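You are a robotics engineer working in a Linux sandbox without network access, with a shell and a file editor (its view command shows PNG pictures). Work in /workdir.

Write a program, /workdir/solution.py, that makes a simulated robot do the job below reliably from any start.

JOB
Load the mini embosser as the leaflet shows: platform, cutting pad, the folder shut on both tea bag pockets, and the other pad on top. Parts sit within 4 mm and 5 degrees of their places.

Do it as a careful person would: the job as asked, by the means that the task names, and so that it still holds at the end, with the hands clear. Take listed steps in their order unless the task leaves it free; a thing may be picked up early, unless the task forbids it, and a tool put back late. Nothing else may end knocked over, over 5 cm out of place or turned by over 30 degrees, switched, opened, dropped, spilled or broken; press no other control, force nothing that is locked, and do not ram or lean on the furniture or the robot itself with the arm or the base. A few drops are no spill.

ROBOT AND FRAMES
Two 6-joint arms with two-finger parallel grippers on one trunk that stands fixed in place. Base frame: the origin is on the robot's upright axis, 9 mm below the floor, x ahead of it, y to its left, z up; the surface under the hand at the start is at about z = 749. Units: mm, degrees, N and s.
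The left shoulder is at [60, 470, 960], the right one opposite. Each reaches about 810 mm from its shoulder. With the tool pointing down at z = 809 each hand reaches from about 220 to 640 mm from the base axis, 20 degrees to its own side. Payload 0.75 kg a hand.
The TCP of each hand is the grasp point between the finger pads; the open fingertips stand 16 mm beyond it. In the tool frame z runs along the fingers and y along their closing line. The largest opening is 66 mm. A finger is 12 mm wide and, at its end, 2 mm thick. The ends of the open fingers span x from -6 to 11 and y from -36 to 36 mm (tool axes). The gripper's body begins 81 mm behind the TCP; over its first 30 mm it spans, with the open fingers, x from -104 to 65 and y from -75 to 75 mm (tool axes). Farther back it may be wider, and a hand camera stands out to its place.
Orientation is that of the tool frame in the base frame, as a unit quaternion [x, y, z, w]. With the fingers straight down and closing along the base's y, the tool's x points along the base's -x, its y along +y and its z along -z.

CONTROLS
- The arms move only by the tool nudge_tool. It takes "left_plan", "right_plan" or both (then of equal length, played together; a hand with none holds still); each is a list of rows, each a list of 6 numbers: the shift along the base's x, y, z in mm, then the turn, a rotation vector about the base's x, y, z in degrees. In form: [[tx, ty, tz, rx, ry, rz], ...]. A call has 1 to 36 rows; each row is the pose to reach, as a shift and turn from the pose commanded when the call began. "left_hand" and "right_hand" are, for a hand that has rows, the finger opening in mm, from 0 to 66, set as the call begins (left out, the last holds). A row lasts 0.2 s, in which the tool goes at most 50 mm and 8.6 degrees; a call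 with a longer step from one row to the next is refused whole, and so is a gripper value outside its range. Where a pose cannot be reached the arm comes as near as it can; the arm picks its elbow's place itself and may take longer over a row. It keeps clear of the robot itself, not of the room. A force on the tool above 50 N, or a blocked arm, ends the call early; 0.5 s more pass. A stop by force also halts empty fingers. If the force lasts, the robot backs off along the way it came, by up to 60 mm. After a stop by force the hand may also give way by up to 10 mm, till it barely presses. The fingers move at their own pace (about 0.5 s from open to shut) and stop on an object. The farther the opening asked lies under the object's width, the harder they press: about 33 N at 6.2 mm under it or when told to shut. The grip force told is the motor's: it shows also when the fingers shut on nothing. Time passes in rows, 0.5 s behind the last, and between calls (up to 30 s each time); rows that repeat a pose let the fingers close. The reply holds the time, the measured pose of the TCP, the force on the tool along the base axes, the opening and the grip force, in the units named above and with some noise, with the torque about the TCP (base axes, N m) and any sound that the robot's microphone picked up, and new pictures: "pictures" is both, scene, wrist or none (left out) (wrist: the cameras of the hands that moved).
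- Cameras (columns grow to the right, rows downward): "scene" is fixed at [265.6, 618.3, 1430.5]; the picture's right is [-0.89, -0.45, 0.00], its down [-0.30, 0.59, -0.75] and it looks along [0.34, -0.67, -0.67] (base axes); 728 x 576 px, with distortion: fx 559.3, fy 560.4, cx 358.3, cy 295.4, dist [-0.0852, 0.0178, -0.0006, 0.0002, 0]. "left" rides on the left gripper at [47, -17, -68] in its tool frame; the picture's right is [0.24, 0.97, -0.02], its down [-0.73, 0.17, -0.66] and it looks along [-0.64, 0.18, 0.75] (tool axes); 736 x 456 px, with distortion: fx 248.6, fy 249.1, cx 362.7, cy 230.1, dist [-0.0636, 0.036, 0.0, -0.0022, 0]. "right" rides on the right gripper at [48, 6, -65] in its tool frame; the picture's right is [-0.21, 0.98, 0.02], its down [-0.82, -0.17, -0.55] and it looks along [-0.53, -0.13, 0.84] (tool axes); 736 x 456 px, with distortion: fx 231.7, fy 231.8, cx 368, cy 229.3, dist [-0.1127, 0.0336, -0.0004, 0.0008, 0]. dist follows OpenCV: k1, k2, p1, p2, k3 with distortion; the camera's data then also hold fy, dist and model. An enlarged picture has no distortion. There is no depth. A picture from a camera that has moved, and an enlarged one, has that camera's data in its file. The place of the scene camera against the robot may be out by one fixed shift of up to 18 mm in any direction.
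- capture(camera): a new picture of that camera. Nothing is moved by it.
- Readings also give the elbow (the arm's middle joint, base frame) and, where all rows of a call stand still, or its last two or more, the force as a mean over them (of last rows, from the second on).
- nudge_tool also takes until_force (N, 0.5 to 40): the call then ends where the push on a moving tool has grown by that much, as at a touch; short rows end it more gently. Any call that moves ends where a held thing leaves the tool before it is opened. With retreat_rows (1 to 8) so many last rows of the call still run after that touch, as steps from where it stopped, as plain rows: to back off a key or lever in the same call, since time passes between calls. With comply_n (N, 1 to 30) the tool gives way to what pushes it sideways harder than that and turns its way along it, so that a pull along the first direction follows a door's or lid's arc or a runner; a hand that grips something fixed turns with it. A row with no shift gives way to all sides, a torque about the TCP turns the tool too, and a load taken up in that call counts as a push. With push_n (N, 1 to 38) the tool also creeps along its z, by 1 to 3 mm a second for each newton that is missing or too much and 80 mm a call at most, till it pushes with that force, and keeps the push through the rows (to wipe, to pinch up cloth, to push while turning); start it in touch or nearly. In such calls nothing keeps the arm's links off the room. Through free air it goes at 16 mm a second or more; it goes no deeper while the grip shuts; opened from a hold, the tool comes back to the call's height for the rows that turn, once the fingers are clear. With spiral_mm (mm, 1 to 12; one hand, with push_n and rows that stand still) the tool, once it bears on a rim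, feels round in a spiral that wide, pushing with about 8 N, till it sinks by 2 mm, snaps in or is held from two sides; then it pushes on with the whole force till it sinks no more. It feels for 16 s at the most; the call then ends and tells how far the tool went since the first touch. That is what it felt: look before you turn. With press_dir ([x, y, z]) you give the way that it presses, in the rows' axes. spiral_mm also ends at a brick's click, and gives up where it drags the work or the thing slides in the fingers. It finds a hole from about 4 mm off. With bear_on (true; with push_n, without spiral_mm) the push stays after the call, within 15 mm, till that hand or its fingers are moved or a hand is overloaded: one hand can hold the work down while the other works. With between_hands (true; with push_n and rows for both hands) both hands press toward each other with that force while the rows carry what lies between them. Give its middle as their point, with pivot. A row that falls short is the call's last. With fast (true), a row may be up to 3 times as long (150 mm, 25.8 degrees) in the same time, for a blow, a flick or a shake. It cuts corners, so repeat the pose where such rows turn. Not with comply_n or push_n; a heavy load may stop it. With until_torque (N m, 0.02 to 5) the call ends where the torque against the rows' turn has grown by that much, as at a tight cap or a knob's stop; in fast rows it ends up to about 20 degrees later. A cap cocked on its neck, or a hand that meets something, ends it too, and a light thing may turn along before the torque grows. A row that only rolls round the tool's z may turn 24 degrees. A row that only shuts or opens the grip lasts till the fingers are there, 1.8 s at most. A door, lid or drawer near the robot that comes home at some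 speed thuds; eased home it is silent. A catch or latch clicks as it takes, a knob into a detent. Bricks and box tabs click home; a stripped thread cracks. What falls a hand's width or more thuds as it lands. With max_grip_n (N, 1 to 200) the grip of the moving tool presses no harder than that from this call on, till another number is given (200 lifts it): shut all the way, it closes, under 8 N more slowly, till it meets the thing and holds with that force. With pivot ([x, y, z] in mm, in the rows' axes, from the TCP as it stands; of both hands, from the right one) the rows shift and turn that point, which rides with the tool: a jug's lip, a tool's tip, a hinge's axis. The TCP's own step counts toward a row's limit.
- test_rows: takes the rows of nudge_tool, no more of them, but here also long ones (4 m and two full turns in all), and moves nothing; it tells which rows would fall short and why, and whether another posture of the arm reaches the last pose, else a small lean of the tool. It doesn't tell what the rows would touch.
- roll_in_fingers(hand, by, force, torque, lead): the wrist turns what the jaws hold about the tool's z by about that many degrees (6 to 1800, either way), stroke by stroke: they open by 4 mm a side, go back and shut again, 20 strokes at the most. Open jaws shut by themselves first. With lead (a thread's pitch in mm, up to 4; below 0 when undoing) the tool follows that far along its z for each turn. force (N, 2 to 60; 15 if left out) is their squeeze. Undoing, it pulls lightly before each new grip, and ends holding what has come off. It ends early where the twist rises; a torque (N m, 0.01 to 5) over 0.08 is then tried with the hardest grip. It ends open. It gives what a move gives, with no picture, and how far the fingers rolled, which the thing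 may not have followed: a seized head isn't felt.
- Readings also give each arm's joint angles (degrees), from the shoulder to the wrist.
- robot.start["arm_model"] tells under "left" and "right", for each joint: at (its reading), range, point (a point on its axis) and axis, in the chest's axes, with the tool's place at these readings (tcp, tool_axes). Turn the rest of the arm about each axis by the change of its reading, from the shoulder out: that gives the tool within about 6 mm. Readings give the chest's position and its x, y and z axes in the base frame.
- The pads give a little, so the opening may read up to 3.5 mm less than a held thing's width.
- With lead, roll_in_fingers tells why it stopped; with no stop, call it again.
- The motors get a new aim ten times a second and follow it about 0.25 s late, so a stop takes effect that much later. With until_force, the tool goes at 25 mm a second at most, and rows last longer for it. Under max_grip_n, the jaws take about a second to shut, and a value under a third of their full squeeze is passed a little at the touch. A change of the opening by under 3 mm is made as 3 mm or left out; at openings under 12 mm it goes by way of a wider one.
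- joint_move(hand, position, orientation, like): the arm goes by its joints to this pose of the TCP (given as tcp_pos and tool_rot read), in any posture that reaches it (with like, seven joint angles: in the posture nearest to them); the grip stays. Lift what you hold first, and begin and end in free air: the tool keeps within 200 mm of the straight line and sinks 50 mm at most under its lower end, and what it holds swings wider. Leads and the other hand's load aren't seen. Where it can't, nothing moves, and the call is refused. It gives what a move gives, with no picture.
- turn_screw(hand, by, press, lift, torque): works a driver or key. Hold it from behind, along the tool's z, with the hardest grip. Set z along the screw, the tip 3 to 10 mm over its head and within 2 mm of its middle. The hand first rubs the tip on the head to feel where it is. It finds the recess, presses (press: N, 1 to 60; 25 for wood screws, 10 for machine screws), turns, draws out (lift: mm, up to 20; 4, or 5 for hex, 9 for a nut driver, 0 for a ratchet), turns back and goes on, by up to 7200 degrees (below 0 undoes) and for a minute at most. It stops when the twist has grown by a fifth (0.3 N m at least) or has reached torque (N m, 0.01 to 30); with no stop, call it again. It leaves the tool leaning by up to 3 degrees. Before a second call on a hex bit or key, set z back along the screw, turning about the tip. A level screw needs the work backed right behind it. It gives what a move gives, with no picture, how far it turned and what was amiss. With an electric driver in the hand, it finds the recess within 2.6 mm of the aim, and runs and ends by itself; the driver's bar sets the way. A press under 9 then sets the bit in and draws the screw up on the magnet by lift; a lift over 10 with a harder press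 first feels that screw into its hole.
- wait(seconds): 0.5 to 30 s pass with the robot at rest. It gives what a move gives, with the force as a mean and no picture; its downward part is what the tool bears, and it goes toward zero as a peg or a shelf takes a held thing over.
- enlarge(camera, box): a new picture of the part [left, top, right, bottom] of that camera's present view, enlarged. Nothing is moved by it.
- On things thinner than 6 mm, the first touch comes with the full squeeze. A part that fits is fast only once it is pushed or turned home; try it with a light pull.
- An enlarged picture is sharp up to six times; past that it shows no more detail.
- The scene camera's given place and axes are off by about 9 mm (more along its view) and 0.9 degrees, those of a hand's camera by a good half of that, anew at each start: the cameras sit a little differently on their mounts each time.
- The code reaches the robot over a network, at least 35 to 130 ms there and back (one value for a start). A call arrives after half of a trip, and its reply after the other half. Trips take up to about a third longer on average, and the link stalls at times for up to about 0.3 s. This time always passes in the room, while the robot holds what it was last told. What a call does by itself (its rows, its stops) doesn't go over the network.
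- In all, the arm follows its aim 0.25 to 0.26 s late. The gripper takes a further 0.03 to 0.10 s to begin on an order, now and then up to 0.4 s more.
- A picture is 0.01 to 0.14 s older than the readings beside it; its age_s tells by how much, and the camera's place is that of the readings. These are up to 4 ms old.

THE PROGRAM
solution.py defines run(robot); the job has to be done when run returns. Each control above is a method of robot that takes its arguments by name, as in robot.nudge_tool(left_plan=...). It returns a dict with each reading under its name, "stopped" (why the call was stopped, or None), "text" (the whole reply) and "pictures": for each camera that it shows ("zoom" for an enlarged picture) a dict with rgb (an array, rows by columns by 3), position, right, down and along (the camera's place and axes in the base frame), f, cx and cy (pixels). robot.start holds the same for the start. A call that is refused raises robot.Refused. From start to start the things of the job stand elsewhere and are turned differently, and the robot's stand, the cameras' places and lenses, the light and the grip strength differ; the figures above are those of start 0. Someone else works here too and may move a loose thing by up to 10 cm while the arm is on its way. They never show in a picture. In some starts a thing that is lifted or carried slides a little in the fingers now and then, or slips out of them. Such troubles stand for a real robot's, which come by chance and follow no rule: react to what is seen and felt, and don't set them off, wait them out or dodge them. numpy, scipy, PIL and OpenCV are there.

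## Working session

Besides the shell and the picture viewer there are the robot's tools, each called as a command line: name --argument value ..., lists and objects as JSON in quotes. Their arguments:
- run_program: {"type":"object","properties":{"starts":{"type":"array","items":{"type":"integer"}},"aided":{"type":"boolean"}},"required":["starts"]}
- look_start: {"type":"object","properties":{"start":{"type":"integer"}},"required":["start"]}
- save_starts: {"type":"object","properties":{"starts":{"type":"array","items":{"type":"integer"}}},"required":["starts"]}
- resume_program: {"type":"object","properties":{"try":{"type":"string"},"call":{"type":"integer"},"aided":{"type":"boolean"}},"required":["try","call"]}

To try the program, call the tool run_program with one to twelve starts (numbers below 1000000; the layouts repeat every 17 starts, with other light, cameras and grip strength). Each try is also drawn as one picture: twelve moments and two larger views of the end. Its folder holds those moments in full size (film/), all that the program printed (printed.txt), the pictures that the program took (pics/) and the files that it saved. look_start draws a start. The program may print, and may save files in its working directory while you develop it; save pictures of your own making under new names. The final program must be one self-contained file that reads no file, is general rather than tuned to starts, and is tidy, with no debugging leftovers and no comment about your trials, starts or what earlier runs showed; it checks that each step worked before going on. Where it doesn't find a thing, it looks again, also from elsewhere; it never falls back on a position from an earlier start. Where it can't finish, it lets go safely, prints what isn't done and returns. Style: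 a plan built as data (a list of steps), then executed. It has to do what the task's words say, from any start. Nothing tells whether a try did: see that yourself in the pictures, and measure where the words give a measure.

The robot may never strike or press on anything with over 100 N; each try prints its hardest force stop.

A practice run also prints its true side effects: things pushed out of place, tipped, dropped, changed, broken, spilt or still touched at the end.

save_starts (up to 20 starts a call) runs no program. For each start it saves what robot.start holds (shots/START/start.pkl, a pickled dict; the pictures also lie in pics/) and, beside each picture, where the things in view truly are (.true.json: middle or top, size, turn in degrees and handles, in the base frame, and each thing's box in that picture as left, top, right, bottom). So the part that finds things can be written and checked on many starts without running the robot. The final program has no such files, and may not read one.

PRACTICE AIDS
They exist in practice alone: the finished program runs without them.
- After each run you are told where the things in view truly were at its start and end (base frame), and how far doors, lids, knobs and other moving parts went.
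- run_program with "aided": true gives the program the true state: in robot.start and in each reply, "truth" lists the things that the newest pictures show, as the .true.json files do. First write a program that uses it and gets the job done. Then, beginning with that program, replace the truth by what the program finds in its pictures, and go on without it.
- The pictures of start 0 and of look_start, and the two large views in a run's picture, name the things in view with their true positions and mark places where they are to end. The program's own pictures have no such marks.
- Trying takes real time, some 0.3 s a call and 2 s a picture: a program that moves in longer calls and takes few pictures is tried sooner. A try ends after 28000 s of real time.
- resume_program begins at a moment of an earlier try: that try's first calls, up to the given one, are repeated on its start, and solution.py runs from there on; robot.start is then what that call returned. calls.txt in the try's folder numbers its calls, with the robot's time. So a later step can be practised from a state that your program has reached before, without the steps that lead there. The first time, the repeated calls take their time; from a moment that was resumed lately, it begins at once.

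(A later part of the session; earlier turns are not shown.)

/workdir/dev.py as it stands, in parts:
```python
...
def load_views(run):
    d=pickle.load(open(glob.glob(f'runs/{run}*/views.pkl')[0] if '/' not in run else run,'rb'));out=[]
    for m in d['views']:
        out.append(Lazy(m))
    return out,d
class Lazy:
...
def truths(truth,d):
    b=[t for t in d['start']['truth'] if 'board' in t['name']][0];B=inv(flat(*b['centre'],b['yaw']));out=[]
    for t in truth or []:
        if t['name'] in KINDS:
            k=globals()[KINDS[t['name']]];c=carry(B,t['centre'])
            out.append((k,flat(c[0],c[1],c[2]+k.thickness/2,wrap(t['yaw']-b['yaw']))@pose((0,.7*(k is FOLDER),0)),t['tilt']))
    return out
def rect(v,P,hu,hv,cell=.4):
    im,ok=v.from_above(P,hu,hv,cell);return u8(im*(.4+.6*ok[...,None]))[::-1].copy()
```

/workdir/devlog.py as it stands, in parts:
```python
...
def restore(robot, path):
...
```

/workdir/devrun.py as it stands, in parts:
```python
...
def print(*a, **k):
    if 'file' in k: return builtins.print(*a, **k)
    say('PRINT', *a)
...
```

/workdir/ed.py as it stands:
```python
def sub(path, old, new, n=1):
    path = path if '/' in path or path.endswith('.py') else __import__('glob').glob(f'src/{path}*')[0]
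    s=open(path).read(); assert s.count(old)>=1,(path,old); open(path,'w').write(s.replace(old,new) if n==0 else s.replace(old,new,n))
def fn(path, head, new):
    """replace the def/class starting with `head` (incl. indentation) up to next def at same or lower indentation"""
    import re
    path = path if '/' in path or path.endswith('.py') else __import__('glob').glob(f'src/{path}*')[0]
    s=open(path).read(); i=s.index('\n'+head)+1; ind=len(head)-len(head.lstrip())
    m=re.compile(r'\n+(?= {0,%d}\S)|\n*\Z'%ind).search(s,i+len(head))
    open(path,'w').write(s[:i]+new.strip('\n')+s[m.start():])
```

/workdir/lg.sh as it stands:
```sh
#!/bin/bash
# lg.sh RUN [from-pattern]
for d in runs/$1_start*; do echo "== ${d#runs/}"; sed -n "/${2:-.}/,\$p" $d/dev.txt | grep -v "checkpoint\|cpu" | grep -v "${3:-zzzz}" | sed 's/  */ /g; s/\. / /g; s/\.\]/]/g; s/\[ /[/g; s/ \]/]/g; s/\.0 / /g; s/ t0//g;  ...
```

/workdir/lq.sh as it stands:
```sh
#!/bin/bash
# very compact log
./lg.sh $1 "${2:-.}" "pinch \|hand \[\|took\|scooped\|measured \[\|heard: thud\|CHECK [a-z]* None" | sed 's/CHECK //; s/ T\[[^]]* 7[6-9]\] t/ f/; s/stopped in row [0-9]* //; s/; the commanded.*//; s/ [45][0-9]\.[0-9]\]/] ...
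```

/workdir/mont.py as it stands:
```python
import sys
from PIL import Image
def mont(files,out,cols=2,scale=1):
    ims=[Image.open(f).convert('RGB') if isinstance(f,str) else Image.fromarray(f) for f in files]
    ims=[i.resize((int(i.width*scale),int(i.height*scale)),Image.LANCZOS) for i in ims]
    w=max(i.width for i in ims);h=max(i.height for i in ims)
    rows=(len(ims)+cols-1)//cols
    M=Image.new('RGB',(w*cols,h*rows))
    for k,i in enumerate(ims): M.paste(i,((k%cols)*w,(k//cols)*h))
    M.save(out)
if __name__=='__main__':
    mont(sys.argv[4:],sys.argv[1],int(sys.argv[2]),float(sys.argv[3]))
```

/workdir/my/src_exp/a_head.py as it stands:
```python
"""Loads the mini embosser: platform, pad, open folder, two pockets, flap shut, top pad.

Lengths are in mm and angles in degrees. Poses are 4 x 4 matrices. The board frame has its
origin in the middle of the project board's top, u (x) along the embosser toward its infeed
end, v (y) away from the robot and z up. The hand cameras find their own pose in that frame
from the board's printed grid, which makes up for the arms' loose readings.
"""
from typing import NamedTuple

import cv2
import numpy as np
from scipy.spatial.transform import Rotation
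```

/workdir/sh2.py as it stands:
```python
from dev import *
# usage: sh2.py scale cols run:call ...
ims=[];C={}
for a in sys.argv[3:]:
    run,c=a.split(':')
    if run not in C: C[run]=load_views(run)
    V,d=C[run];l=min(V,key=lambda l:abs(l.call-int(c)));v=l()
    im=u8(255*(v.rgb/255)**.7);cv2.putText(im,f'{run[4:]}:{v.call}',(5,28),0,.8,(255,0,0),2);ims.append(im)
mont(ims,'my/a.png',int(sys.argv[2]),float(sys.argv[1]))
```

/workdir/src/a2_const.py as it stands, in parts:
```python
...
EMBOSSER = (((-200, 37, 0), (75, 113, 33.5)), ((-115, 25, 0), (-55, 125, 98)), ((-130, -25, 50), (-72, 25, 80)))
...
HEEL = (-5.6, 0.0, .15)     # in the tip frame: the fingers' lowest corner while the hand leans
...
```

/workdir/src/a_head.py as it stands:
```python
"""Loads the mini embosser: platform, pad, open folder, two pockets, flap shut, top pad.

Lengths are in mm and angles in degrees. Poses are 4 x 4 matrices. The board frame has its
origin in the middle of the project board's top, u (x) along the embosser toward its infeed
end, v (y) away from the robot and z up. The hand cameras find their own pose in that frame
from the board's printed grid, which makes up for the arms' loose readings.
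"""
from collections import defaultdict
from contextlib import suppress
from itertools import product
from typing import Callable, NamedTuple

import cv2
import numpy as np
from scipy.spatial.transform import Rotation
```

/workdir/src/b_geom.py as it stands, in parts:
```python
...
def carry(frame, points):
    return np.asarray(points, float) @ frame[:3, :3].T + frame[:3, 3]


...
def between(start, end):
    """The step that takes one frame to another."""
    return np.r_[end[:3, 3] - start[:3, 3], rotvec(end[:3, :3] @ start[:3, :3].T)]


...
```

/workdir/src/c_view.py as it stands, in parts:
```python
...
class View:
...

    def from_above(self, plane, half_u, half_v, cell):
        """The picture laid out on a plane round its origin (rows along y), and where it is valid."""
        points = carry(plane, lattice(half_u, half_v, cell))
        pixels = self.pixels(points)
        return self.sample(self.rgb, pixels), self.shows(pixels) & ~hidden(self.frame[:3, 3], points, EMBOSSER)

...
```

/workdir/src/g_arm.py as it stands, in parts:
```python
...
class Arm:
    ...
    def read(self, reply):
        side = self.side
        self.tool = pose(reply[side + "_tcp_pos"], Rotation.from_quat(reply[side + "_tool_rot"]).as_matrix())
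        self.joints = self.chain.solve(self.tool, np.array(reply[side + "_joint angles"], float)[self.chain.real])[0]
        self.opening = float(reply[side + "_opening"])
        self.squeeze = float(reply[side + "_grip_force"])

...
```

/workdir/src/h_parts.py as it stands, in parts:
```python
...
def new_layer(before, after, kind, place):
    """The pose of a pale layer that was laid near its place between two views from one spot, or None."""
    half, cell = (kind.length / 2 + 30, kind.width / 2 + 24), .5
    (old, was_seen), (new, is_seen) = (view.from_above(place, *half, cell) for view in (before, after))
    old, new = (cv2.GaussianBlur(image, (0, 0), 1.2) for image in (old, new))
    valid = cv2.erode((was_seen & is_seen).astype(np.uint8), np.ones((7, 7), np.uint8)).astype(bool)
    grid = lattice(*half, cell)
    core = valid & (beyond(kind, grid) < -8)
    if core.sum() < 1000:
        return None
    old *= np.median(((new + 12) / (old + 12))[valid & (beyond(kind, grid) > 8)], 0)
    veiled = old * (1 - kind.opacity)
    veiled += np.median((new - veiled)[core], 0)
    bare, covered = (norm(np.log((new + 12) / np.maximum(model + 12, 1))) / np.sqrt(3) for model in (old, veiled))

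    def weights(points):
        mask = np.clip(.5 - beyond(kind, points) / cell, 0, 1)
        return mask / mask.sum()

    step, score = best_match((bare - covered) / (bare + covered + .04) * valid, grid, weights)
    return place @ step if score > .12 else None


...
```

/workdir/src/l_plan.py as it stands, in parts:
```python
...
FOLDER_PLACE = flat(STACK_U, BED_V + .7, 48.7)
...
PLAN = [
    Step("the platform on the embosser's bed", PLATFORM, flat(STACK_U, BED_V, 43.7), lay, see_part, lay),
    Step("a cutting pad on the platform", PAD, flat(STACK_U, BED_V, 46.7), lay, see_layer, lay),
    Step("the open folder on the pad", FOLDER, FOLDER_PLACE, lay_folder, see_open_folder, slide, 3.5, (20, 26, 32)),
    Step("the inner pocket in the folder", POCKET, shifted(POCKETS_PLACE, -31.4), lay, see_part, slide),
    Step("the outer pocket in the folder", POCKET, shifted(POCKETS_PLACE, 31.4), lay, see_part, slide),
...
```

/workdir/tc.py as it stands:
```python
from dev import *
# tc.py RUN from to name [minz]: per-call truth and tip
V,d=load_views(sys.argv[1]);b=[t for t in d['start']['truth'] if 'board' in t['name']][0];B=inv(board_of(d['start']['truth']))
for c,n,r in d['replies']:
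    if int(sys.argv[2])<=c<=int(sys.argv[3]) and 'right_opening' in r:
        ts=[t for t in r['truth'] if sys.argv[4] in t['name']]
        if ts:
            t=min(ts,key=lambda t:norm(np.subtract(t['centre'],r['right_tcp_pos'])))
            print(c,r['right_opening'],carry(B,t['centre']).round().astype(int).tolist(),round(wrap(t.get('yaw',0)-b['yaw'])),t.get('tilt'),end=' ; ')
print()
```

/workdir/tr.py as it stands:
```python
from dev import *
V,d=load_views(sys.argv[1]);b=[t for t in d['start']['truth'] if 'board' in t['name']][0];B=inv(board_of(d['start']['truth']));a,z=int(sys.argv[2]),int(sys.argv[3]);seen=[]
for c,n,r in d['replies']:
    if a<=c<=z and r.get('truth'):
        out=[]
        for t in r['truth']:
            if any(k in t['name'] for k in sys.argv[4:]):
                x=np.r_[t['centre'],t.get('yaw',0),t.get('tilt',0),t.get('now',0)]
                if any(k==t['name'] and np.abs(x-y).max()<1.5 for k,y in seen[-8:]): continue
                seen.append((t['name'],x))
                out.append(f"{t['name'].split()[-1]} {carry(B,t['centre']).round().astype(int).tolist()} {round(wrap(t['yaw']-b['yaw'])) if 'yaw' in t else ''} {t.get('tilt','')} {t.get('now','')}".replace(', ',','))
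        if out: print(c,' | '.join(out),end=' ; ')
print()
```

run_program --starts '[1,2,7,8,9,10,11,12]' --aided true

```text
start 1: the program ran to its end; ended at 410 s after 179 calls; force stops 0; side effects: none; picture: runs/043_start1/film.png
truly, at the start (base frame, mm): mini platform middle [488.0, -397.0, 752.0], turned -93.0 degrees; mini cutting pad middle [387.0, -361.0, 757.0], turned -94.0 degrees; mini embossing folder middle [292.0, 102.0, 758.0], turned -89.0 degrees; small tea bag pocket middle [291.0, -60.0, 756.0], turned -88.0 degrees; small tea bag pocket middle [284.0, -175.0, 756.0], turned -96.0 degrees; mini cutting pad middle [284.0, -355.0, 757.0], turned -92.0 degrees; mini crank middle [455.0, -53.0, 811.0], turned to -0.0 degrees (shut 0.0, open 360.0); mini folder flap middle [349.0, 103.0, 758.0], turned to 180.0 degrees (shut 0.0, open 180.0); mini embosser middle [475.0, -83.0, 794.0], turned -93.0 degrees; mini roller middle [476.0, -61.0, 764.0], turned to -0.0 degrees (shut 0.0, open 360.0); grey project board middle [396.0, -141.0, 745.0], turned -93.0 degrees; leaflet middle [700.0, -87.0, 866.0], turned -103.0 degrees
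truly, at the end (base frame, mm): mini platform middle [471.0, -159.0, 782.0], turned -94.0 degrees; mini cutting pad middle [471.0, -160.0, 790.0], turned -93.0 degrees; mini embossing folder middle [470.0, -161.0, 793.0], turned -92.0 degrees; small tea bag pocket middle [471.0, -129.0, 794.0], turned -90.0 degrees; small tea bag pocket middle [467.0, -191.0, 794.0], turned -90.0 degrees; mini cutting pad middle [469.0, -160.0, 799.0], turned -94.0 degrees; mini folder flap middle [470.0, -161.0, 796.0], turned to -0.0 degrees (shut 0.0, open 180.0); grey project board middle [396.0, -141.0, 745.0], turned -93.0 degrees; mini crank middle [455.0, -53.0, 811.0], turned to -0.1 degrees (shut 0.0, open 360.0); mini embosser middle [475.0, -83.0, 794.0], turned -93.0 degrees; mini roller middle [476.0, -61.0, 764.0], turned to -0.1 degrees (shut 0.0, open 360.0)
truly, parts that move: mini crank turns from 0 (shut) to 360 (open) degrees: -0 at the start, -0.1 to -0 on the way, -0.1 at the end; mini folder flap turns from 0 (shut) to 180 (open) degrees: 180 at the start, -0 to 180 on the way, -0 at the end; mini roller turns from 0 (shut) to 360 (open) degrees: -0 at the start, -0.1 to -0 on the way, -0.1 at the end

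start 2: the program ran to its end; ended at 563 s after 251 calls; force stops 0; side effects: none; picture: runs/043_start2/film.png
truly, at the start (base frame, mm): mini platform middle [612.0, -231.0, 758.0], turned 86.0 degrees; mini cutting pad middle [499.0, -275.0, 763.0], turned -84.0 degrees; mini embossing folder middle [332.0, 167.0, 764.0], turned 94.0 degrees; small tea bag pocket middle [353.0, 5.0, 762.0], turned -78.0 degrees; small tea bag pocket middle [366.0, -110.0, 762.0], turned -86.0 degrees; mini cutting pad middle [397.0, -287.0, 763.0], turned -82.0 degrees; mini folder flap middle [275.0, 163.0, 764.0], turned to 180.0 degrees (shut 0.0, open 180.0); mini crank middle [514.0, 40.0, 818.0], turned to -0.0 degrees (shut 0.0, open 360.0); mini embosser middle [538.0, 13.0, 800.0], turned -83.0 degrees; mini roller middle [536.0, 36.0, 771.0], turned to -0.0 degrees (shut 0.0, open 360.0); grey project board middle [471.0, -57.0, 751.0], turned -83.0 degrees
truly, at the end (base frame, mm): mini platform middle [547.0, -63.0, 788.0], turned -83.0 degrees; mini cutting pad middle [547.0, -64.0, 805.0], turned -83.0 degrees; mini embossing folder middle [546.0, -65.0, 799.0], turned -84.0 degrees; small tea bag pocket middle [544.0, -35.0, 801.0], turned -83.0 degrees; small tea bag pocket middle [551.0, -97.0, 801.0], turned -85.0 degrees; mini cutting pad middle [547.0, -63.0, 796.0], turned -84.0 degrees; mini folder flap middle [546.0, -65.0, 803.0], turned to -0.0 degrees (shut 0.0, open 180.0); grey project board middle [471.0, -57.0, 751.0], turned -83.0 degrees; mini crank middle [514.0, 40.0, 818.0], turned to -0.2 degrees (shut 0.0, open 360.0); mini embosser middle [538.0, 13.0, 800.0], turned -83.0 degrees; mini roller middle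 [536.0, 36.0, 771.0], turned to -0.2 degrees (shut 0.0, open 360.0); leaflet middle [745.0, -4.0, 872.0], turned -81.0 degrees
truly, parts that move: mini folder flap turns from 0 (shut) to 180 (open) degrees: 180 at the start, -0 to 180 on the way, -0 at the end; mini crank turns from 0 (shut) to 360 (open) degrees: -0 at the start, -0.2 to -0 on the way, -0.2 at the end; mini roller turns from 0 (shut) to 360 (open) degrees: -0 at the start, -0.2 to -0 on the way, -0.2 at the end

start 7: the program ran to its end; ended at 498 s after 232 calls; force stops 0; side effects: none; picture: runs/043_start7/film.png
truly, at the start (base frame, mm): mini platform middle [566.0, -318.0, 758.0], turned 80.0 degrees; mini cutting pad middle [480.0, -308.0, 763.0], turned -93.0 degrees; mini embossing folder middle [379.0, 147.0, 765.0], turned 91.0 degrees; small tea bag pocket middle [378.0, -9.0, 762.0], turned -87.0 degrees; small tea bag pocket middle [374.0, -124.0, 762.0], turned -95.0 degrees; mini cutting pad middle [377.0, -304.0, 763.0], turned -91.0 degrees; mini folder flap middle [322.0, 147.0, 765.0], turned to 180.0 degrees (shut 0.0, open 180.0); mini crank middle [543.0, 2.0, 818.0], turned to -0.0 degrees (shut 0.0, open 360.0); mini embosser middle [563.0, -28.0, 800.0], turned -92.0 degrees; mini roller middle [563.0, -6.0, 771.0], turned to -0.0 degrees (shut 0.0, open 360.0); grey project board middle [485.0, -88.0, 751.0], turned -92.0 degrees
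truly, at the end (base frame, mm): mini platform middle [560.0, -106.0, 788.0], turned -92.0 degrees; mini cutting pad middle [560.0, -107.0, 796.0], turned -92.0 degrees; mini embossing folder middle [559.0, -106.0, 799.0], turned -92.0 degrees; small tea bag pocket middle [559.0, -76.0, 801.0], turned -91.0 degrees; small tea bag pocket middle [557.0, -138.0, 801.0], turned -95.0 degrees; mini cutting pad middle [560.0, -105.0, 805.0], turned -92.0 degrees; mini folder flap middle [559.0, -106.0, 803.0], turned to -0.0 degrees (shut 0.0, open 180.0); grey project board middle [485.0, -89.0, 751.0], turned -92.0 degrees; mini crank middle [542.0, 1.0, 818.0], turned to -0.2 degrees (shut 0.0, open 360.0); mini embosser middle [562.0, -29.0, 800.0], turned -92.0 degrees; mini roller middle [563.0, -6.0, 771.0], turned to -0.2 degrees (shut 0.0, open 360.0)
truly, parts that move: mini folder flap turns from 0 (shut) to 180 (open) degrees: 180 at the start, -0 to 180 on the way, -0 at the end; mini crank turns from 0 (shut) to 360 (open) degrees: -0 at the start, -0.2 to -0 on the way, -0.2 at the end; mini roller turns from 0 (shut) to 360 (open) degrees: -0 at the start, -0.2 to -0 on the way, -0.2 at the end

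start 8: the program ran to its end; ended at 547 s after 272 calls; force stops 0; side effects: none; picture: runs/043_start8/film.png
truly, at the start (base frame, mm): mini platform middle [656.0, -372.0, 762.0], turned -68.0 degrees; mini cutting pad middle [506.0, -302.0, 767.0], turned -89.0 degrees; mini embossing folder middle [368.0, 149.0, 769.0], turned -102.0 degrees; small tea bag pocket middle [383.0, -11.0, 766.0], turned -83.0 degrees; small tea bag pocket middle [387.0, -126.0, 766.0], turned -91.0 degrees; mini cutting pad middle [403.0, -306.0, 767.0], turned -87.0 degrees; mini folder flap middle [424.0, 137.0, 769.0], turned to 180.0 degrees (shut 0.0, open 180.0); mini crank middle [546.0, 11.0, 822.0], turned to -0.0 degrees (shut 0.0, open 360.0); grey project board middle [495.0, -82.0, 756.0], turned -88.0 degrees; mini embosser middle [568.0, -18.0, 805.0], turned -88.0 degrees; mini roller middle [567.0, 5.0, 775.0], turned to -0.0 degrees (shut 0.0, open 360.0)
truly, at the end (base frame, mm): mini platform middle [571.0, -96.0, 792.0], turned -88.0 degrees; mini cutting pad middle [571.0, -94.0, 801.0], turned -88.0 degrees; mini embossing folder middle [570.0, -98.0, 803.0], turned -87.0 degrees; small tea bag pocket middle [568.0, -67.0, 805.0], turned -91.0 degrees; small tea bag pocket middle [569.0, -128.0, 805.0], turned -87.0 degrees; mini cutting pad middle [570.0, -95.0, 809.0], turned -88.0 degrees; mini folder flap middle [570.0, -98.0, 807.0], turned to -0.0 degrees (shut 0.0, open 180.0); grey project board middle [495.0, -83.0, 756.0], turned -88.0 degrees; mini crank middle [546.0, 11.0, 822.0], turned to -0.2 degrees (shut 0.0, open 360.0); mini embosser middle [568.0, -18.0, 805.0], turned -88.0 degrees; mini roller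 middle [567.0, 5.0, 775.0], turned to -0.2 degrees (shut 0.0, open 360.0); leaflet middle [809.0, -63.0, 876.0], turned -84.0 degrees
truly, parts that move: mini folder flap turns from 0 (shut) to 180 (open) degrees: 180 at the start, -0 to 180 on the way, -0 at the end; mini crank turns from 0 (shut) to 360 (open) degrees: -0 at the start, -0.2 to -0 on the way, -0.2 at the end; mini roller turns from 0 (shut) to 360 (open) degrees: -0 at the start, -0.2 to -0 on the way, -0.2 at the end

start 9: the program ran to its end; ended at 488 s after 224 calls; force stops 0; side effects: none; picture: runs/043_start9/film.png
truly, at the start (base frame, mm): mini platform middle [518.0, -455.0, 760.0], turned -59.0 degrees; mini cutting pad middle [405.0, -338.0, 765.0], turned -97.0 degrees; mini embossing folder middle [333.0, 125.0, 767.0], turned -99.0 degrees; small tea bag pocket middle [323.0, -32.0, 764.0], turned -91.0 degrees; small tea bag pocket middle [312.0, -147.0, 764.0], turned -99.0 degrees; mini cutting pad middle [303.0, -327.0, 765.0], turned -95.0 degrees; mini crank middle [488.0, -33.0, 820.0], turned to -0.0 degrees (shut 0.0, open 360.0); mini folder flap middle [389.0, 116.0, 767.0], turned to 180.0 degrees (shut 0.0, open 180.0); mini embosser middle [506.0, -64.0, 803.0], turned -96.0 degrees; mini roller middle [508.0, -42.0, 773.0], turned to -0.0 degrees (shut 0.0, open 360.0); grey project board middle [425.0, -118.0, 754.0], turned -96.0 degrees; leaflet middle [732.0, -68.0, 874.0], turned -88.0 degrees
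truly, at the end (base frame, mm): mini platform middle [498.0, -141.0, 790.0], turned -96.0 degrees; mini cutting pad middle [499.0, -142.0, 799.0], turned -96.0 degrees; mini embossing folder middle [497.0, -140.0, 801.0], turned -96.0 degrees; small tea bag pocket middle [501.0, -109.0, 803.0], turned -96.0 degrees; small tea bag pocket middle [494.0, -171.0, 803.0], turned -96.0 degrees; mini cutting pad middle [498.0, -142.0, 807.0], turned -96.0 degrees; mini folder flap middle [497.0, -140.0, 805.0], turned to -0.0 degrees (shut 0.0, open 180.0); grey project board middle [425.0, -119.0, 754.0], turned -96.0 degrees; mini crank middle [488.0, -33.0, 820.0], turned to -0.2 degrees (shut 0.0, open 360.0); mini embosser middle [506.0, -64.0, 803.0], turned -96.0 degrees; mini roller middle [508.0, -42.0, 773.0], turned to -0.2 degrees (shut 0.0, open 360.0)
truly, parts that move: mini crank turns from 0 (shut) to 360 (open) degrees: -0 at the start, -0.2 to -0 on the way, -0.2 at the end; mini folder flap turns from 0 (shut) to 180 (open) degrees: 180 at the start, -0 to 180 on the way, -0 at the end; mini roller turns from 0 (shut) to 360 (open) degrees: -0 at the start, -0.2 to -0 on the way, -0.2 at the end

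start 10: the program ran to its end; ended at 504 s after 213 calls; force stops 1, the hardest at 50 N; side effects: none; picture: runs/043_start10/film.png
truly, at the start (base frame, mm): mini platform middle [619.0, -230.0, 758.0], turned 84.0 degrees; mini cutting pad middle [526.0, -232.0, 763.0], turned -86.0 degrees; mini embossing folder middle [374.0, 210.0, 765.0], turned 86.0 degrees; small tea bag pocket middle [389.0, 52.0, 762.0], turned -80.0 degrees; small tea bag pocket middle [398.0, -62.0, 762.0], turned -88.0 degrees; mini cutting pad middle [423.0, -241.0, 763.0], turned -84.0 degrees; mini folder flap middle [317.0, 215.0, 765.0], turned to 180.0 degrees (shut 0.0, open 180.0); mini crank middle [551.0, 83.0, 818.0], turned to -0.0 degrees (shut 0.0, open 360.0); mini embosser middle [574.0, 55.0, 800.0], turned -85.0 degrees; mini roller middle [572.0, 78.0, 771.0], turned to -0.0 degrees (shut 0.0, open 360.0); grey project board middle [505.0, -13.0, 751.0], turned -85.0 degrees
truly, at the end (base frame, mm): mini platform middle [589.0, -16.0, 788.0], turned -83.0 degrees; mini cutting pad middle [581.0, -22.0, 796.0], turned -84.0 degrees; mini embossing folder middle [374.0, 211.0, 765.0], turned 86.0 degrees; small tea bag pocket middle [393.0, 54.0, 762.0], turned -78.0 degrees; small tea bag pocket middle [399.0, -62.0, 762.0], turned -88.0 degrees; mini cutting pad middle [424.0, -241.0, 763.0], turned -84.0 degrees; mini folder flap middle [317.0, 215.0, 765.0], turned to 180.0 degrees (shut 0.0, open 180.0); grey project board middle [505.0, -13.0, 751.0], turned -85.0 degrees; mini crank middle [555.0, 85.0, 818.0], turned to -0.2 degrees (shut 0.0, open 360.0); mini embosser middle [580.0, 59.0, 800.0], turned -83.0 degrees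; mini roller middle [577.0, 82.0, 771.0], turned to -0.2 degrees (shut 0.0, open 360.0); leaflet middle [787.0, 131.0, 872.0], turned -90.0 degrees
truly, parts that move: mini folder flap turns from 0 (shut) to 180 (open) degrees: 180 at the start, 180 to 180 on the way, 180 at the end; mini crank turns from 0 (shut) to 360 (open) degrees: -0 at the start, -0.2 to -0 on the way, -0.2 at the end; mini roller turns from 0 (shut) to 360 (open) degrees: -0 at the start, -0.2 to -0 on the way, -0.2 at the end

start 11: the program ran to its end; ended at 473 s after 223 calls; force stops 0; side effects: none; picture: runs/043_start11/film.png
truly, at the start (base frame, mm): mini platform middle [534.0, -356.0, 752.0], turned 89.0 degrees; mini cutting pad middle [450.0, -351.0, 757.0], turned -94.0 degrees; mini embossing folder middle [359.0, 108.0, 759.0], turned 96.0 degrees; small tea bag pocket middle [354.0, -50.0, 756.0], turned -88.0 degrees; small tea bag pocket middle [347.0, -165.0, 756.0], turned -96.0 degrees; mini cutting pad middle [347.0, -345.0, 757.0], turned -92.0 degrees; mini folder flap middle [303.0, 102.0, 759.0], turned to 180.0 degrees (shut 0.0, open 180.0); mini crank middle [519.0, -42.0, 812.0], turned to -0.0 degrees (shut 0.0, open 360.0); mini embosser middle [538.0, -73.0, 794.0], turned -93.0 degrees; mini roller middle [539.0, -50.0, 765.0], turned to -0.0 degrees (shut 0.0, open 360.0); grey project board middle [460.0, -131.0, 745.0], turned -93.0 degrees
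truly, at the end (base frame, mm): mini platform middle [534.0, -151.0, 782.0], turned -93.0 degrees; mini cutting pad middle [536.0, -150.0, 790.0], turned -92.0 degrees; mini embossing folder middle [535.0, -150.0, 793.0], turned -92.0 degrees; small tea bag pocket middle [536.0, -119.0, 795.0], turned -90.0 degrees; small tea bag pocket middle [531.0, -181.0, 795.0], turned -93.0 degrees; mini cutting pad middle [533.0, -150.0, 799.0], turned -93.0 degrees; mini folder flap middle [535.0, -150.0, 797.0], turned to -0.0 degrees (shut 0.0, open 180.0); grey project board middle [460.0, -131.0, 745.0], turned -93.0 degrees; mini crank middle [519.0, -42.0, 812.0], turned to -0.1 degrees (shut 0.0, open 360.0); mini embosser middle [538.0, -73.0, 794.0], turned -93.0 degrees; leaflet middle [762.0, -123.0, 866.0], turned -101.0 degrees
truly, parts that move: mini folder flap turns from 0 (shut) to 180 (open) degrees: 180 at the start, -0 to 180 on the way, -0 at the end; mini crank turns from 0 (shut) to 360 (open) degrees: -0 at the start, -0.1 to -0 on the way, -0.1 at the end; mini roller turns from 0 (shut) to 360 (open) degrees: -0 at the start, -0.1 to -0 on the way, -0.1 at the end

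start 12: the program ran to its end; ended at 414 s after 178 calls; force stops 0; side effects: none; picture: runs/043_start12/film.png
truly, at the start (base frame, mm): mini platform middle [595.0, -225.0, 763.0], turned 81.0 degrees; mini cutting pad middle [506.0, -286.0, 768.0], turned -86.0 degrees; mini embossing folder middle [349.0, 158.0, 769.0], turned -85.0 degrees; small tea bag pocket middle [368.0, -1.0, 767.0], turned -80.0 degrees; small tea bag pocket middle [378.0, -116.0, 767.0], turned -88.0 degrees; mini cutting pad middle [403.0, -294.0, 768.0], turned -84.0 degrees; grey project board middle [484.0, -67.0, 756.0], turned -85.0 degrees; mini folder flap middle [405.0, 162.0, 769.0], turned to 180.0 degrees (shut 0.0, open 180.0); mini crank middle [530.0, 29.0, 822.0], turned to -0.0 degrees (shut 0.0, open 360.0); mini embosser middle [554.0, 2.0, 805.0], turned -85.0 degrees; mini roller middle [552.0, 24.0, 775.0], turned to -0.0 degrees (shut 0.0, open 360.0)
truly, at the end (base frame, mm): mini platform middle [560.0, -75.0, 793.0], turned -85.0 degrees; mini cutting pad middle [559.0, -76.0, 801.0], turned -87.0 degrees; mini embossing folder middle [559.0, -79.0, 804.0], turned -85.0 degrees; small tea bag pocket middle [368.0, -1.0, 767.0], turned -80.0 degrees; small tea bag pocket middle [378.0, -116.0, 767.0], turned -88.0 degrees; mini cutting pad middle [403.0, -294.0, 768.0], turned -84.0 degrees; mini folder flap middle [587.0, -76.0, 834.0], turned to 87.0 degrees (shut 0.0, open 180.0); grey project board middle [484.0, -67.0, 756.0], turned -85.0 degrees; mini crank middle [530.0, 29.0, 822.0], turned to -0.2 degrees (shut 0.0, open 360.0); mini embosser middle [553.0, 2.0, 805.0], turned -85.0 degrees; mini roller middle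 [552.0, 24.0, 775.0], turned to -0.2 degrees (shut 0.0, open 360.0); leaflet middle [787.0, -2.0, 877.0], turned -80.0 degrees
truly, parts that move: mini folder flap turns from 0 (shut) to 180 (open) degrees: 180 at the start, 86.8 to 180 on the way, 87 at the end; mini crank turns from 0 (shut) to 360 (open) degrees: -0 at the start, -0.2 to -0 on the way, -0.2 at the end; mini roller turns from 0 (shut) to 360 (open) degrees: -0 at the start, -0.2 to -0 on the way, -0.2 at the end
```

```bash
cd /workdir && ./lq.sh 043; mkdir -p bak; cp -r src bak/src043
```

```text
== 043_start1|[41] platform [13.1 75.3] -0.6 T[14 76] -1 |[61] pad [14.5 75.5] -0.8 T[15 75] 0 |[96] folder [14.5 75] 0 T[15 74] -1 f 90.2 |[119] pocket [-17.3 73.7] 1 T[-18 74] 1 f 90.2 |[138] pocket [44.3 71.6] 0.8 T[44 71] 1 f 90.2 |[143] slid|[145] pocket [46.1 74.1] 2.7 T[46 74] 3 f 90.2 |[155] flap [15 74.3] 0 T[16 75] t -0 |[178] pad [15 75] -0.8 T[15 74] -1 T[16 75] 1 |
== 043_start10|[60] platform [14.3 74.2] -0.1 T[16 74] -1 |[71] P the fingers do not hold the pad|[80] pad None T[41 -7 2] 0 |[94] !! (right hand): the force on the tool passed its limit at 50 N (the readings are fro|[94] P the right arm was stopped: (right hand): the force on the tool passed its limit at |[101] pad None T[41 -7 2] 0 |[112] P the fingers do not hold the pad|[121] pad None T[41 -6 2] 1 |[145] pad [13 74] 0.8 T[16 75] 1 |[150] P the folder is no longer where it was|[161] P the folder is no longer where it was|[172] P the folder is no longer where it was|[183] P the folder is no longer where it was|[194] P the folder is no longer where it was|[205] P the folder is no longer where it was|[212] P the open folder on the pad; the inner pocket in the folder; the outer |
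== 043_start11|[65] platform [11.7 75.1] -0 T[12 75] 0 |[80] platform [15.2 75] 0.1 T[16 75] 0 |[101] pad [13.5 75] 0 T[15 74] 0 |[140] folder [15 76] 0 T[15 74] 0 f 94.6 |[164] pocket [-16.4 75] 1.3 T[-16 74] 1 f 94.6 |[185] pocket [45.8 72.2] -1.1 T[46 72] -1 f 94.6 |[190] slid|[192] pocket [45.6 74.7] 0.3 T[46 74] 0 f 94.6 |[202] flap [15.5 75.8] -0.8 T[15 76] t -0 |[222] pad [15 75] 0 T[15 74] 0 T[15 76] 1 |
== 043_start12|[68] platform [14.6 75.2] 0.7 T[15 75] 1 |[95] pad [15.5 75.5] 0 T[16 76] 0 |[129] folder [-4 77] -0.8 T[16 75] 0 f 87 |[136] slid|[138] folder [24.5 76.5] 0.8 T[25 74] 0 f 87 |[148] slid|[150] folder [-4.5 80.5] -4.5 T[16 76] 0 f 87 |[157] slid|[159] folder [-4.5 79] -3 T[17 76] 0 f 87 |[165] slid|[167] folder [26.5 75.5] 1.5 T[27 74] 1 f 87 |[175] slid|[177] folder [-7.5 75] -0.8 T[18 74] 0 f 87 |[177] P the open folder on the pad; the inner pocket in the folder; the outer |
== 043_start2|[68] platform [14.1 74.7] 0.4 T[15 75] 0 |[89] pad [14 75] 0.8 T[15 75] 0 |[136] folder [17 76] 0 T[17 74] 0 f 89.8 |[162] pocket [-15.4 72.7] 1 T[-15 72] 1 f 89.8 |[169] slid|[171] pocket [-13.8 76.1] -0 T[-13 76] 0 f 89.8 |[192] pocket [47.4 75.7] -4.5 T[47 75] -5 f 89.8 |[197] slid|[199] pocket [47.6 75.6] -4.2 T[48 75] -5 f 89.8 |[204] slid|[206] pocket [48.4 75.9] -1.6 T[49 76] -2 f 89.8 |[216] flap [18 74.3] 0 T[17 73] t -0 |[223] slid|[225] flap [17.5 74.8] 0 T[17 73] t -0 |[250] pad [15 76.5] -0.8 T[16 75] 0 T[17 73] -1 |
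== 043_start7|[61] platform [14.4 75.2] 0.1 T[14 76] 0 |[83] pad [12.5 75] 0 T[15 75] 0 |[91] !! (right hand): the held thing left the tool|[106] pad [16 75] 0 T[16 75] 0 |[145] folder [15 76] 0 T[15 75] 0 f 93.9 |[168] pocket [-16.1 73.6] 3.5 T[-16 74] 4 f 93.9 |[174] slid|[176] pocket [-15.3 73.9] 0.8 T[-15 75] 1 f 93.9 |[203] pocket [46.5 73.9] -2.8 T[46 74] -3 f 93.9 |[213] flap [16 74.8] 0 T[15 75] t -0 |[231] pad [14 75] 0.8 T[14 76] 0 T[15 75] 0 |
== 043_start8|[55] !! (right hand): the held thing left the tool|[55] P the right arm was stopped: (right hand): the held thing left the tool; the c|[82] platform [15.3 75.4] 0 T[16 76] 0 |[102] pad [18 75] 0 T[19 74] 0 |[117] pad [13.5 75.5] 0 T[15 76] 0 |[157] folder [16 75] 0 T[16 75] 0 f 91.9 |[178] pocket [-12 71.5] -11.4 T[-12 71] -12 f 91.9 |[187] slid|[189] pocket [-11.9 71.4] -11.6 T[-12 71] -12 f 91.9 |[196] slid|[198] pocket [-12.1 71.8] -10.7 T[-12 71] -11 f 91.9 |[208] slid|[210] pocket [-11.6 72.3] -9.7 T[-11 72] -10 f 91.9 |[217] slid|[219] pocket [-13 73.5] -3.1 T[-12 73] -3 f 91.9 |[242] pocket [47.3 72.5] 0.9 T[48 72] 1 f 91.9 |[252] flap [16.5 74.3] 0.8 T[19 74] t -0 |[271] pad [15 74.5] 0 T[16 75] 0 T[19 74] 1 |
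== 043_start9|[45] platform [14.3 75.4] 0 T[15 75] 0 |[68] pad [16 75.5] 0 T[16 75] 0 |[102] folder [13.5 76] 0 T[14 75] 0 f 93.9 |[151] pocket [-20.4 69.9] 0.7 T[-20 69] 1 f 93.9 |[158] slid|[160] pocket [-16.9 74.7] -0.2 T[-17 75] 0 f 93.9 |[180] pocket [46.1 72.1] 0.5 T[46 72] 1 f 93.9 |[186] slid|[188] pocket [45.5 75] 0.2 T[46 75] 0 f 93.9 |[198] flap [13.5 74.8] 0 T[14 74] t -0 |[223] pad [15.5 75] 0 T[16 75] 0 T[14 74] 0 |
```

```bash
cd /workdir && cat > t.py <<'E'
from dev import *
ims=[]
for run,cs in(('043_start12',(96,129)),('043_start2',(90,136)),('043_start9',(69,102))):
    V,d=load_views(run)
    for c in cs:
        v=min(V,key=lambda l:abs(l.call-c))();ims.append(rect(v,FOLDER_PLACE,96,45,.3))
mont(ims,'my/a.png',2,1)
E
python3 t.py
```

```text
(no output)
```

View /workdir/my/a.png

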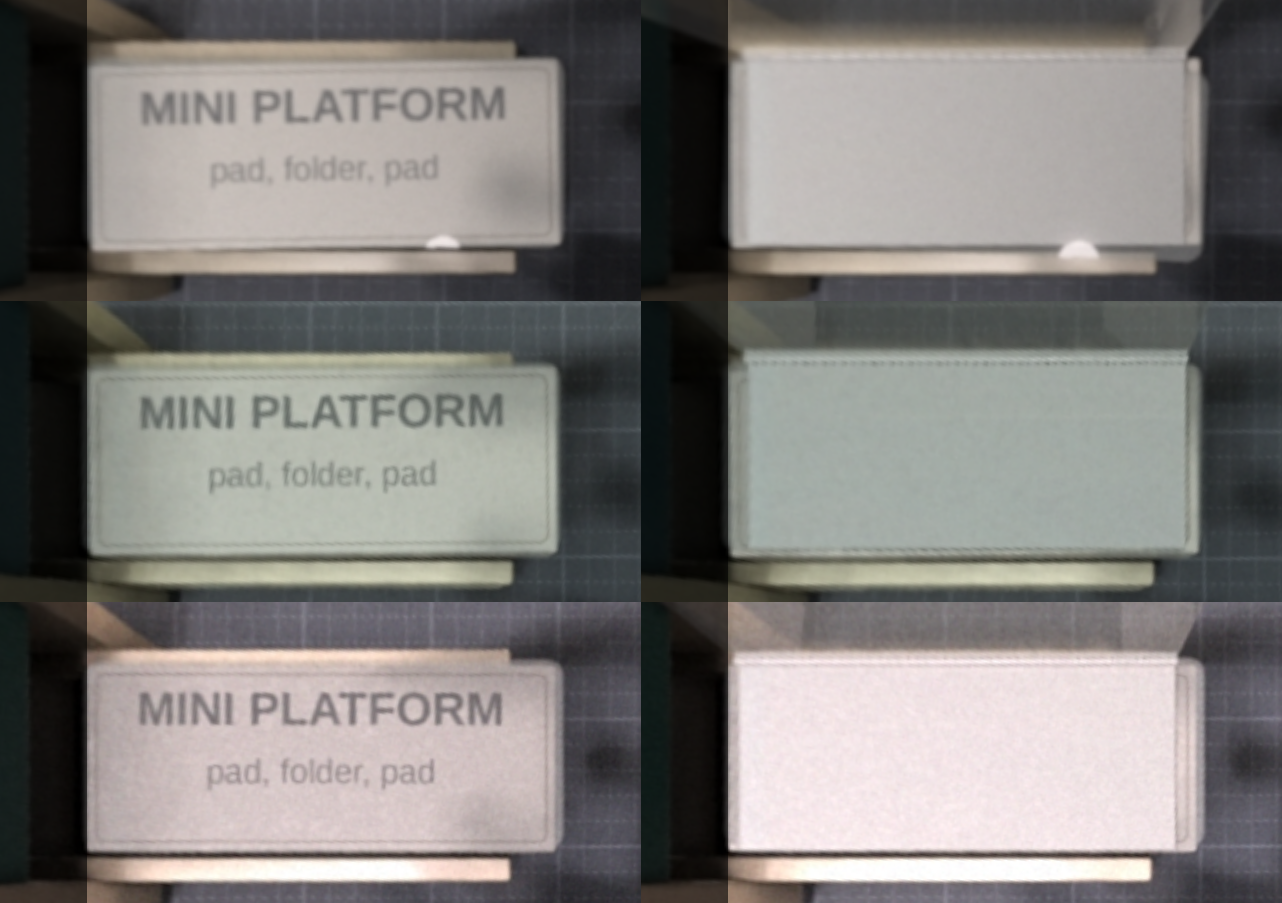

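```bash
cd /workdir && cat > t_layer.py <<'E'
from dev import *
import re,os
# cache of (run, call, step index, before, after, truth)
def cases():
    out=pickle.load(open('my/layers.pkl','rb')) if os.path.exists('my/layers.pkl') else {}
    for p in sorted(glob.glob('runs/04[1-9]*/dev.txt')+glob.glob('runs/0[5-9]*/dev.txt')):
        run=p.split('/')[1]
        if run in out: continue
        out[run]=[];V,d=load_views(p.replace('dev.txt','views.pkl'));step=0;first=None
        if not d['start'].get('truth') or d['start']['t']>0: continue
        for line in open(p):
            m=re.match(r'\[(\d+)\] checkpoint step(\d)',line)
            if m: step=int(m[2]);first=next((l for l in V if l.call>int(m[1])),None)
            m=re.match(r'\[(\d+)\] CHECK',line)
            if m and step in(1,2,6):
                l=[l for l in V if l.call==int(m[1])][0];s=PLAN[step]
                T=[t[1] for t in truths(l.m['truth'],d) if t[0] is s.kind and abs(t[1][2,3]-s.place[2,3])<3]
                out[run].append((l.call,step,first.m,l.m,T[0] if T else None))
    pickle.dump(out,open('my/layers.pkl','wb'));return out
E=defaultdict(list)
for run,cs in cases().items():
    for c,i,b,a,T in cs:
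        s=PLAN[i];f=new_layer(Lazy(b)(),Lazy(a)(),s.kind,s.place)
        if (f is None)!=(T is None): print('MISS',run,c,i,f is None)
        elif f is not None:
            e=between(T,f)[[0,1,5]];E[i].append(e)
            if abs(e).max()>2: print(run,c,i,e.round(1))
for i in E: print(i,len(E[i]),np.mean(E[i],0),np.std(E[i],0))
E
cat > t.py <<'E'
from ed import *
sub('c_view','def from_above(self, plane, half_u, half_v, cell):','def from_above(self, plane, half_u, half_v, cell, screens=EMBOSSER):')
sub('c_view','points, EMBOSSER)','points, screens)')
sub('h_parts','(view.from_above(place, *half, cell) for view in (before, after))','(view.from_above(place, *half, cell, ()) for view in (before, after))')
sub('h_parts','view.from_above(place, *half, cell)\n','view.from_above(place, *half, cell, ())\n')
E
python3 t.py; python3 t_layer.py
```

```text
MISS 041_start1 127 2 False
MISS 041_start1 158 2 False
MISS 041_start1 183 2 False
MISS 041_start1 208 2 False
MISS 041_start1 233 2 False
043_start10 145 1 [-4.1 -0.4  0.5]
043_start12 177 2 [-3.   0.1 -0.8]
1 16 [-0.66  0.29  0.16] [1.09 0.57 0.3 ]
2 14 [-0.62  0.83  0.18] [0.8  0.63 0.54]
6 8 [-0.56  0.5   0.12] [0.59 0.77 0.25]
```

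```bash
cd /workdir && python3 tc.py 043_start10 66 72 pad; python3 tc.py 043_start10 84 140 pad | cut -c1-900; python3 tr.py 043_start9 100 151 pocket | cut -c1-300; python3 tc.py 043_start8 52 57 platform;  python3 tc.py 043_start8 163 178 pocket; python3 -c "
from dev import *
V,d=load_views('043_start9');print([(l.call,l.side[0]) for l in V if 102<l.call<151])"
```

```text
66 66.1 [220, -12, 12] -16 0 ; 68 66.1 [220, -12, 12] -16 0 ; 69 58.0 [220, -12, 12] -16 0 ; 70 58.0 [221, -11, 37] -16 1 ; 71 57.1 [41, -7, 2] 0 0 ; 72 57.1 [220, -102, 12] 1 0 ; 
85 63.8 [41, -7, 2] 0 0 ; 86 63.6 [41, -7, 2] 0 0 ; 87 64.1 [41, -7, 2] 0 0 ; 88 64.1 [41, -7, 2] 0 0 ; 89 64.1 [41, -7, 2] 0 0 ; 90 63.8 [41, -7, 2] 0 0 ; 91 64.1 [41, -7, 2] 0 0 ; 92 63.8 [41, -7, 2] 0 0 ; 94 64.7 [41, -7, 2] 0 0 ; 95 64.7 [41, -7, 2] 0 0 ; 96 66.1 [41, -7, 2] 0 0 ; 97 66.1 [41, -7, 2] 0 0 ; 98 66.1 [41, -7, 2] 0 0 ; 99 66.1 [41, -7, 2] 0 0 ; 100 66.1 [41, -7, 2] 0 0 ; 101 66.1 [41, -7, 2] 0 0 ; 102 66.1 [41, -7, 2] 0 0 ; 103 66.1 [41, -7, 2] 0 0 ; 104 66.1 [41, -7, 2] 0 0 ; 106 65.2 [41, -7, 2] 0 0 ; 107 64.7 [41, -7, 2] 0 0 ; 109 66.1 [41, -7, 2] 0 0 ; 110 58.0 [41, -7, 2] 0 0 ; 111 58.0 [39, -3, 32] 0 1 ; 112 57.1 [41, -6, 2] 1 0 ; 113 57.1 [41, -6, 2] 1 0 ; 114 57.1 [41, -6, 2] 1 0 ; 115 66.1 [41, -6, 2] 1 0 ; 116 66.1 [41, -6, 2] 1 0 ; 117 66.1 [41, -6, 2] 1 0 ; 118 66.1 [41, -6, 2] 1 0 ; 119 66.1 [41, -6, 2] 1 0 ; 120 66.1 [41, -6, 2] 1 0 ; 121 66.1 [41, -6, 2] 1
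100 pocket [-100,-116,9] 24 14  | pocket [41,-109,10] -3 0  ; 115 pocket [-102,-114,11] 24 14  ; 116 pocket [-100,-115,16] 24 14  ; 117 pocket [247,78,30] 1 4  ; 118 pocket [248,78,18] 1 3  ; 119 pocket [248,80,19] 0 4  ; 121 pocket [248,80,12] 1 4  ; 122 pocket [248,78,12] 1 4  ; 126 pocket [249,80
52 65.9 [254, 75, 6] 0 0 ; 53 57.2 [254, 75, 6] 0 0 ; 54 57.2 [254, 74, 24] -1 0 ; 55 50.2 [223, 75, 6] 0 0 ; 56 62.1 [223, 75, 6] 0 0 ; 57 62.1 [223, 75, 6] 0 0 ; 
163 54.0 [-89, -109, 10] -5 0 ; 164 54.0 [-89, -109, 10] -5 0 ; 166 54.0 [-89, -109, 10] -5 0 ; 167 42.2 [-90, -109, 13] -5 1 ; 168 42.2 [-91, -109, 31] -5 2 ; 169 42.2 [6, -21, 82] 0 32 ; 170 42.2 [-6, 65, 77] 0 33 ; 171 42.2 [-14, 66, 78] 0 32 ; 173 42.2 [-15, 66, 71] 0 33 ; 174 42.2 [-16, 65, 72] 0 33 ; 175 47.1 [-12, 71, 49] -12 0 ; 176 47.1 [-12, 71, 49] -12 0 ; 177 47.1 [-12, 71, 49] -12 0 ; 178 65.9 [-12, 71, 49] -12 0 ; 
[(103, 'r'), (104, 'r'), (107, 'r'), (109, 'r'), (116, 'r'), (120, 'r'), (129, 'r'), (132, 'r'), (134, 'r'), (138, 'r'), (139, 'r'), (143, 'r')]
```

```bash
cd /workdir && cat > t.py <<'E'
from dev import *
V,d=load_views('043_start10')
for c,n,r in d['replies']:
    if c in(69,70,71,110,111,112) or 129<=c<=138 and 'right_opening' in r: print(c,r['t'],r['right_opening'],r['right_grip_force'],r['right_joint angles'])
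E
python3 t.py; grep -h "took pad" runs/04[13]*/dev.txt | sed 's/.*open //; s/end.*//; s/  */ /g' | tr '\n' '|'; grep -A1 "took pad" runs/043_start10/dev.txt | sed 's/  */ /g' | cut -c1-120;  python3 sh2.py .7 2 043_start10:70 043_start10:111
```

```text
69 183.5 58.0 1.2 [13.0, 41.2, 0.0, 97.9, 63.4, 44.1, 64.1]
70 185.3 58.0 2.0 [12.8, 37.4, 0.0, 98.1, 60.2, 45.9, 68.2]
71 189.5 57.1 0.1 [33.0, 42.6, 0.0, 79.7, 52.1, 41.5, 77.3]
110 257.1 58.0 2.1 [31.0, 56.3, 0.0, 66.6, 50.6, 51.7, 84.0]
111 258.9 58.0 2.4 [31.0, 52.8, 0.0, 66.7, 48.8, 53.2, 86.5]
112 260.9 57.1 0.0 [32.8, 42.0, 0.0, 79.3, 51.7, 42.6, 77.4]
130 292.5 64.4 0.2 [30.7, 56.1, 0.0, 65.4, 50.0, 52.7, 83.6]
131 293.8 65.5 0.1 [30.7, 56.9, 0.0, 65.3, 49.9, 52.9, 84.3]
132 295.3 58.0 1.8 [30.8, 56.9, 0.0, 65.3, 50.0, 52.9, 84.2]
133 297.1 58.0 2.1 [30.8, 53.7, 0.0, 65.3, 47.8, 55.3, 87.1]
134 299.1 58.0 1.7 [32.9, 41.9, 0.0, 80.1, 52.2, 41.7, 76.9]
135 302.3 58.0 2.1 [30.4, 63.9, 0.0, 38.9, 39.5, 56.9, 94.4]
136 303.5 58.0 1.8 [31.2, 64.0, 0.0, 38.3, 38.9, 57.0, 95.5]
137 305.0 58.0 2.2 [31.3, 64.5, 0.0, 39.2, 39.6, 55.5, 94.3]
138 306.0 58.0 2.1 [31.3, 64.6, 0.0, 39.1, 39.8, 55.1, 94.3]
```

View /workdir/my/a.png

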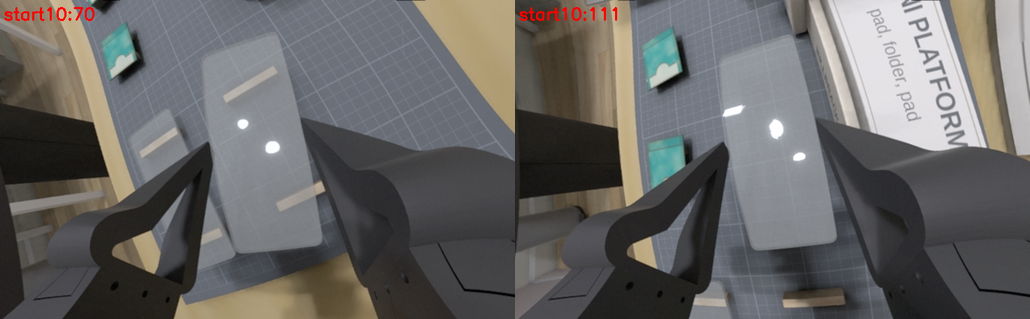

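```bash
cd /workdir && cat >> dev.py <<'E'
def arms_of(run,step):
    exec(open('devlog.py').read().split('def restore')[1].join(['def restore','']),globals())
    return restore(None,glob.glob(f'runs/{run}*/step{step}.ckpt')[0])
E
cat > tt.py <<'E'
from dev import *
# tt.py RUN step from to : heel of right hand per call
V,d=load_views(sys.argv[1]);L,R=arms_of(sys.argv[1],sys.argv[2])
for c,n,r in d['replies']:
    if int(sys.argv[3])<=c<=int(sys.argv[4]) and 'right_opening' in r:
        R.read(r);h=carry(R.tip,HEEL)
        if h[2]<58: print(c,' '.join('%.1f'%x for x in h),'F%.0f'%r['right_force'][2],end=' ; ')
print()
E
python3 tt.py 043_start8 4 179 219; python3 tt.py 043_start2 6 193 225; python3 tt.py 041_start6 4 151 173
```

```text
180 -12.6 70.8 52.3 F1 ; 181 -12.3 71.6 55.5 F-4 ; 182 -11.1 71.6 52.1 F3 ; 183 -12.7 71.4 52.7 F-4 ; 184 -12.8 72.6 51.6 F3 ; 185 -15.4 74.3 52.0 F2 ; 186 -16.9 75.5 51.7 F4 ; 191 -11.5 71.9 53.9 F1 ; 192 -13.4 73.0 50.9 F4 ; 193 -15.2 74.9 49.4 F3 ; 194 -18.2 74.2 50.2 F-3 ; 195 -17.7 75.3 51.3 F1 ; 200 -12.1 72.4 51.6 F2 ; 201 -11.5 71.6 51.7 F-6 ; 202 -12.3 72.1 55.1 F-7 ; 203 -11.4 72.4 53.3 F2 ; 204 -11.8 72.9 49.5 F4 ; 205 -16.2 74.5 49.4 F2 ; 206 -16.1 74.8 49.6 F-3 ; 207 -15.3 76.0 51.0 F1 ; 212 -11.4 71.9 53.1 F2 ; 213 -10.5 71.5 49.5 F4 ; 214 -16.7 74.1 49.4 F3 ; 215 -15.3 73.1 49.5 F-2 ; 216 -14.9 73.9 49.3 F4 ; 
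194 47.6 74.7 53.3 F3 ; 195 46.2 76.8 50.5 F3 ; 196 47.5 75.5 49.4 F2 ; 201 48.0 75.1 53.2 F4 ; 202 46.3 76.8 49.0 F3 ; 203 46.9 76.4 49.1 F4 ; 218 19.9 73.1 54.5 F3 ; 219 18.2 74.4 57.2 F1 ; 220 17.7 75.3 53.8 F4 ; 221 14.5 74.6 52.4 F1 ; 222 14.2 76.1 53.5 F2 ; 
152 -15.1 76.3 52.3 F3 ; 153 -13.7 75.9 53.3 F-8 ; 154 -14.9 76.6 49.4 F5 ; 155 -17.5 76.4 49.5 F4 ; 160 -15.6 74.8 53.2 F4 ; 161 -19.5 76.1 49.4 F4 ; 162 -19.2 75.4 49.6 F5 ; 167 -19.4 76.5 52.6 F4 ; 168 -20.7 76.3 49.8 F4 ; 169 -18.7 74.2 49.4 F-7 ; 170 -18.2 74.8 49.9 F1 ; 
```

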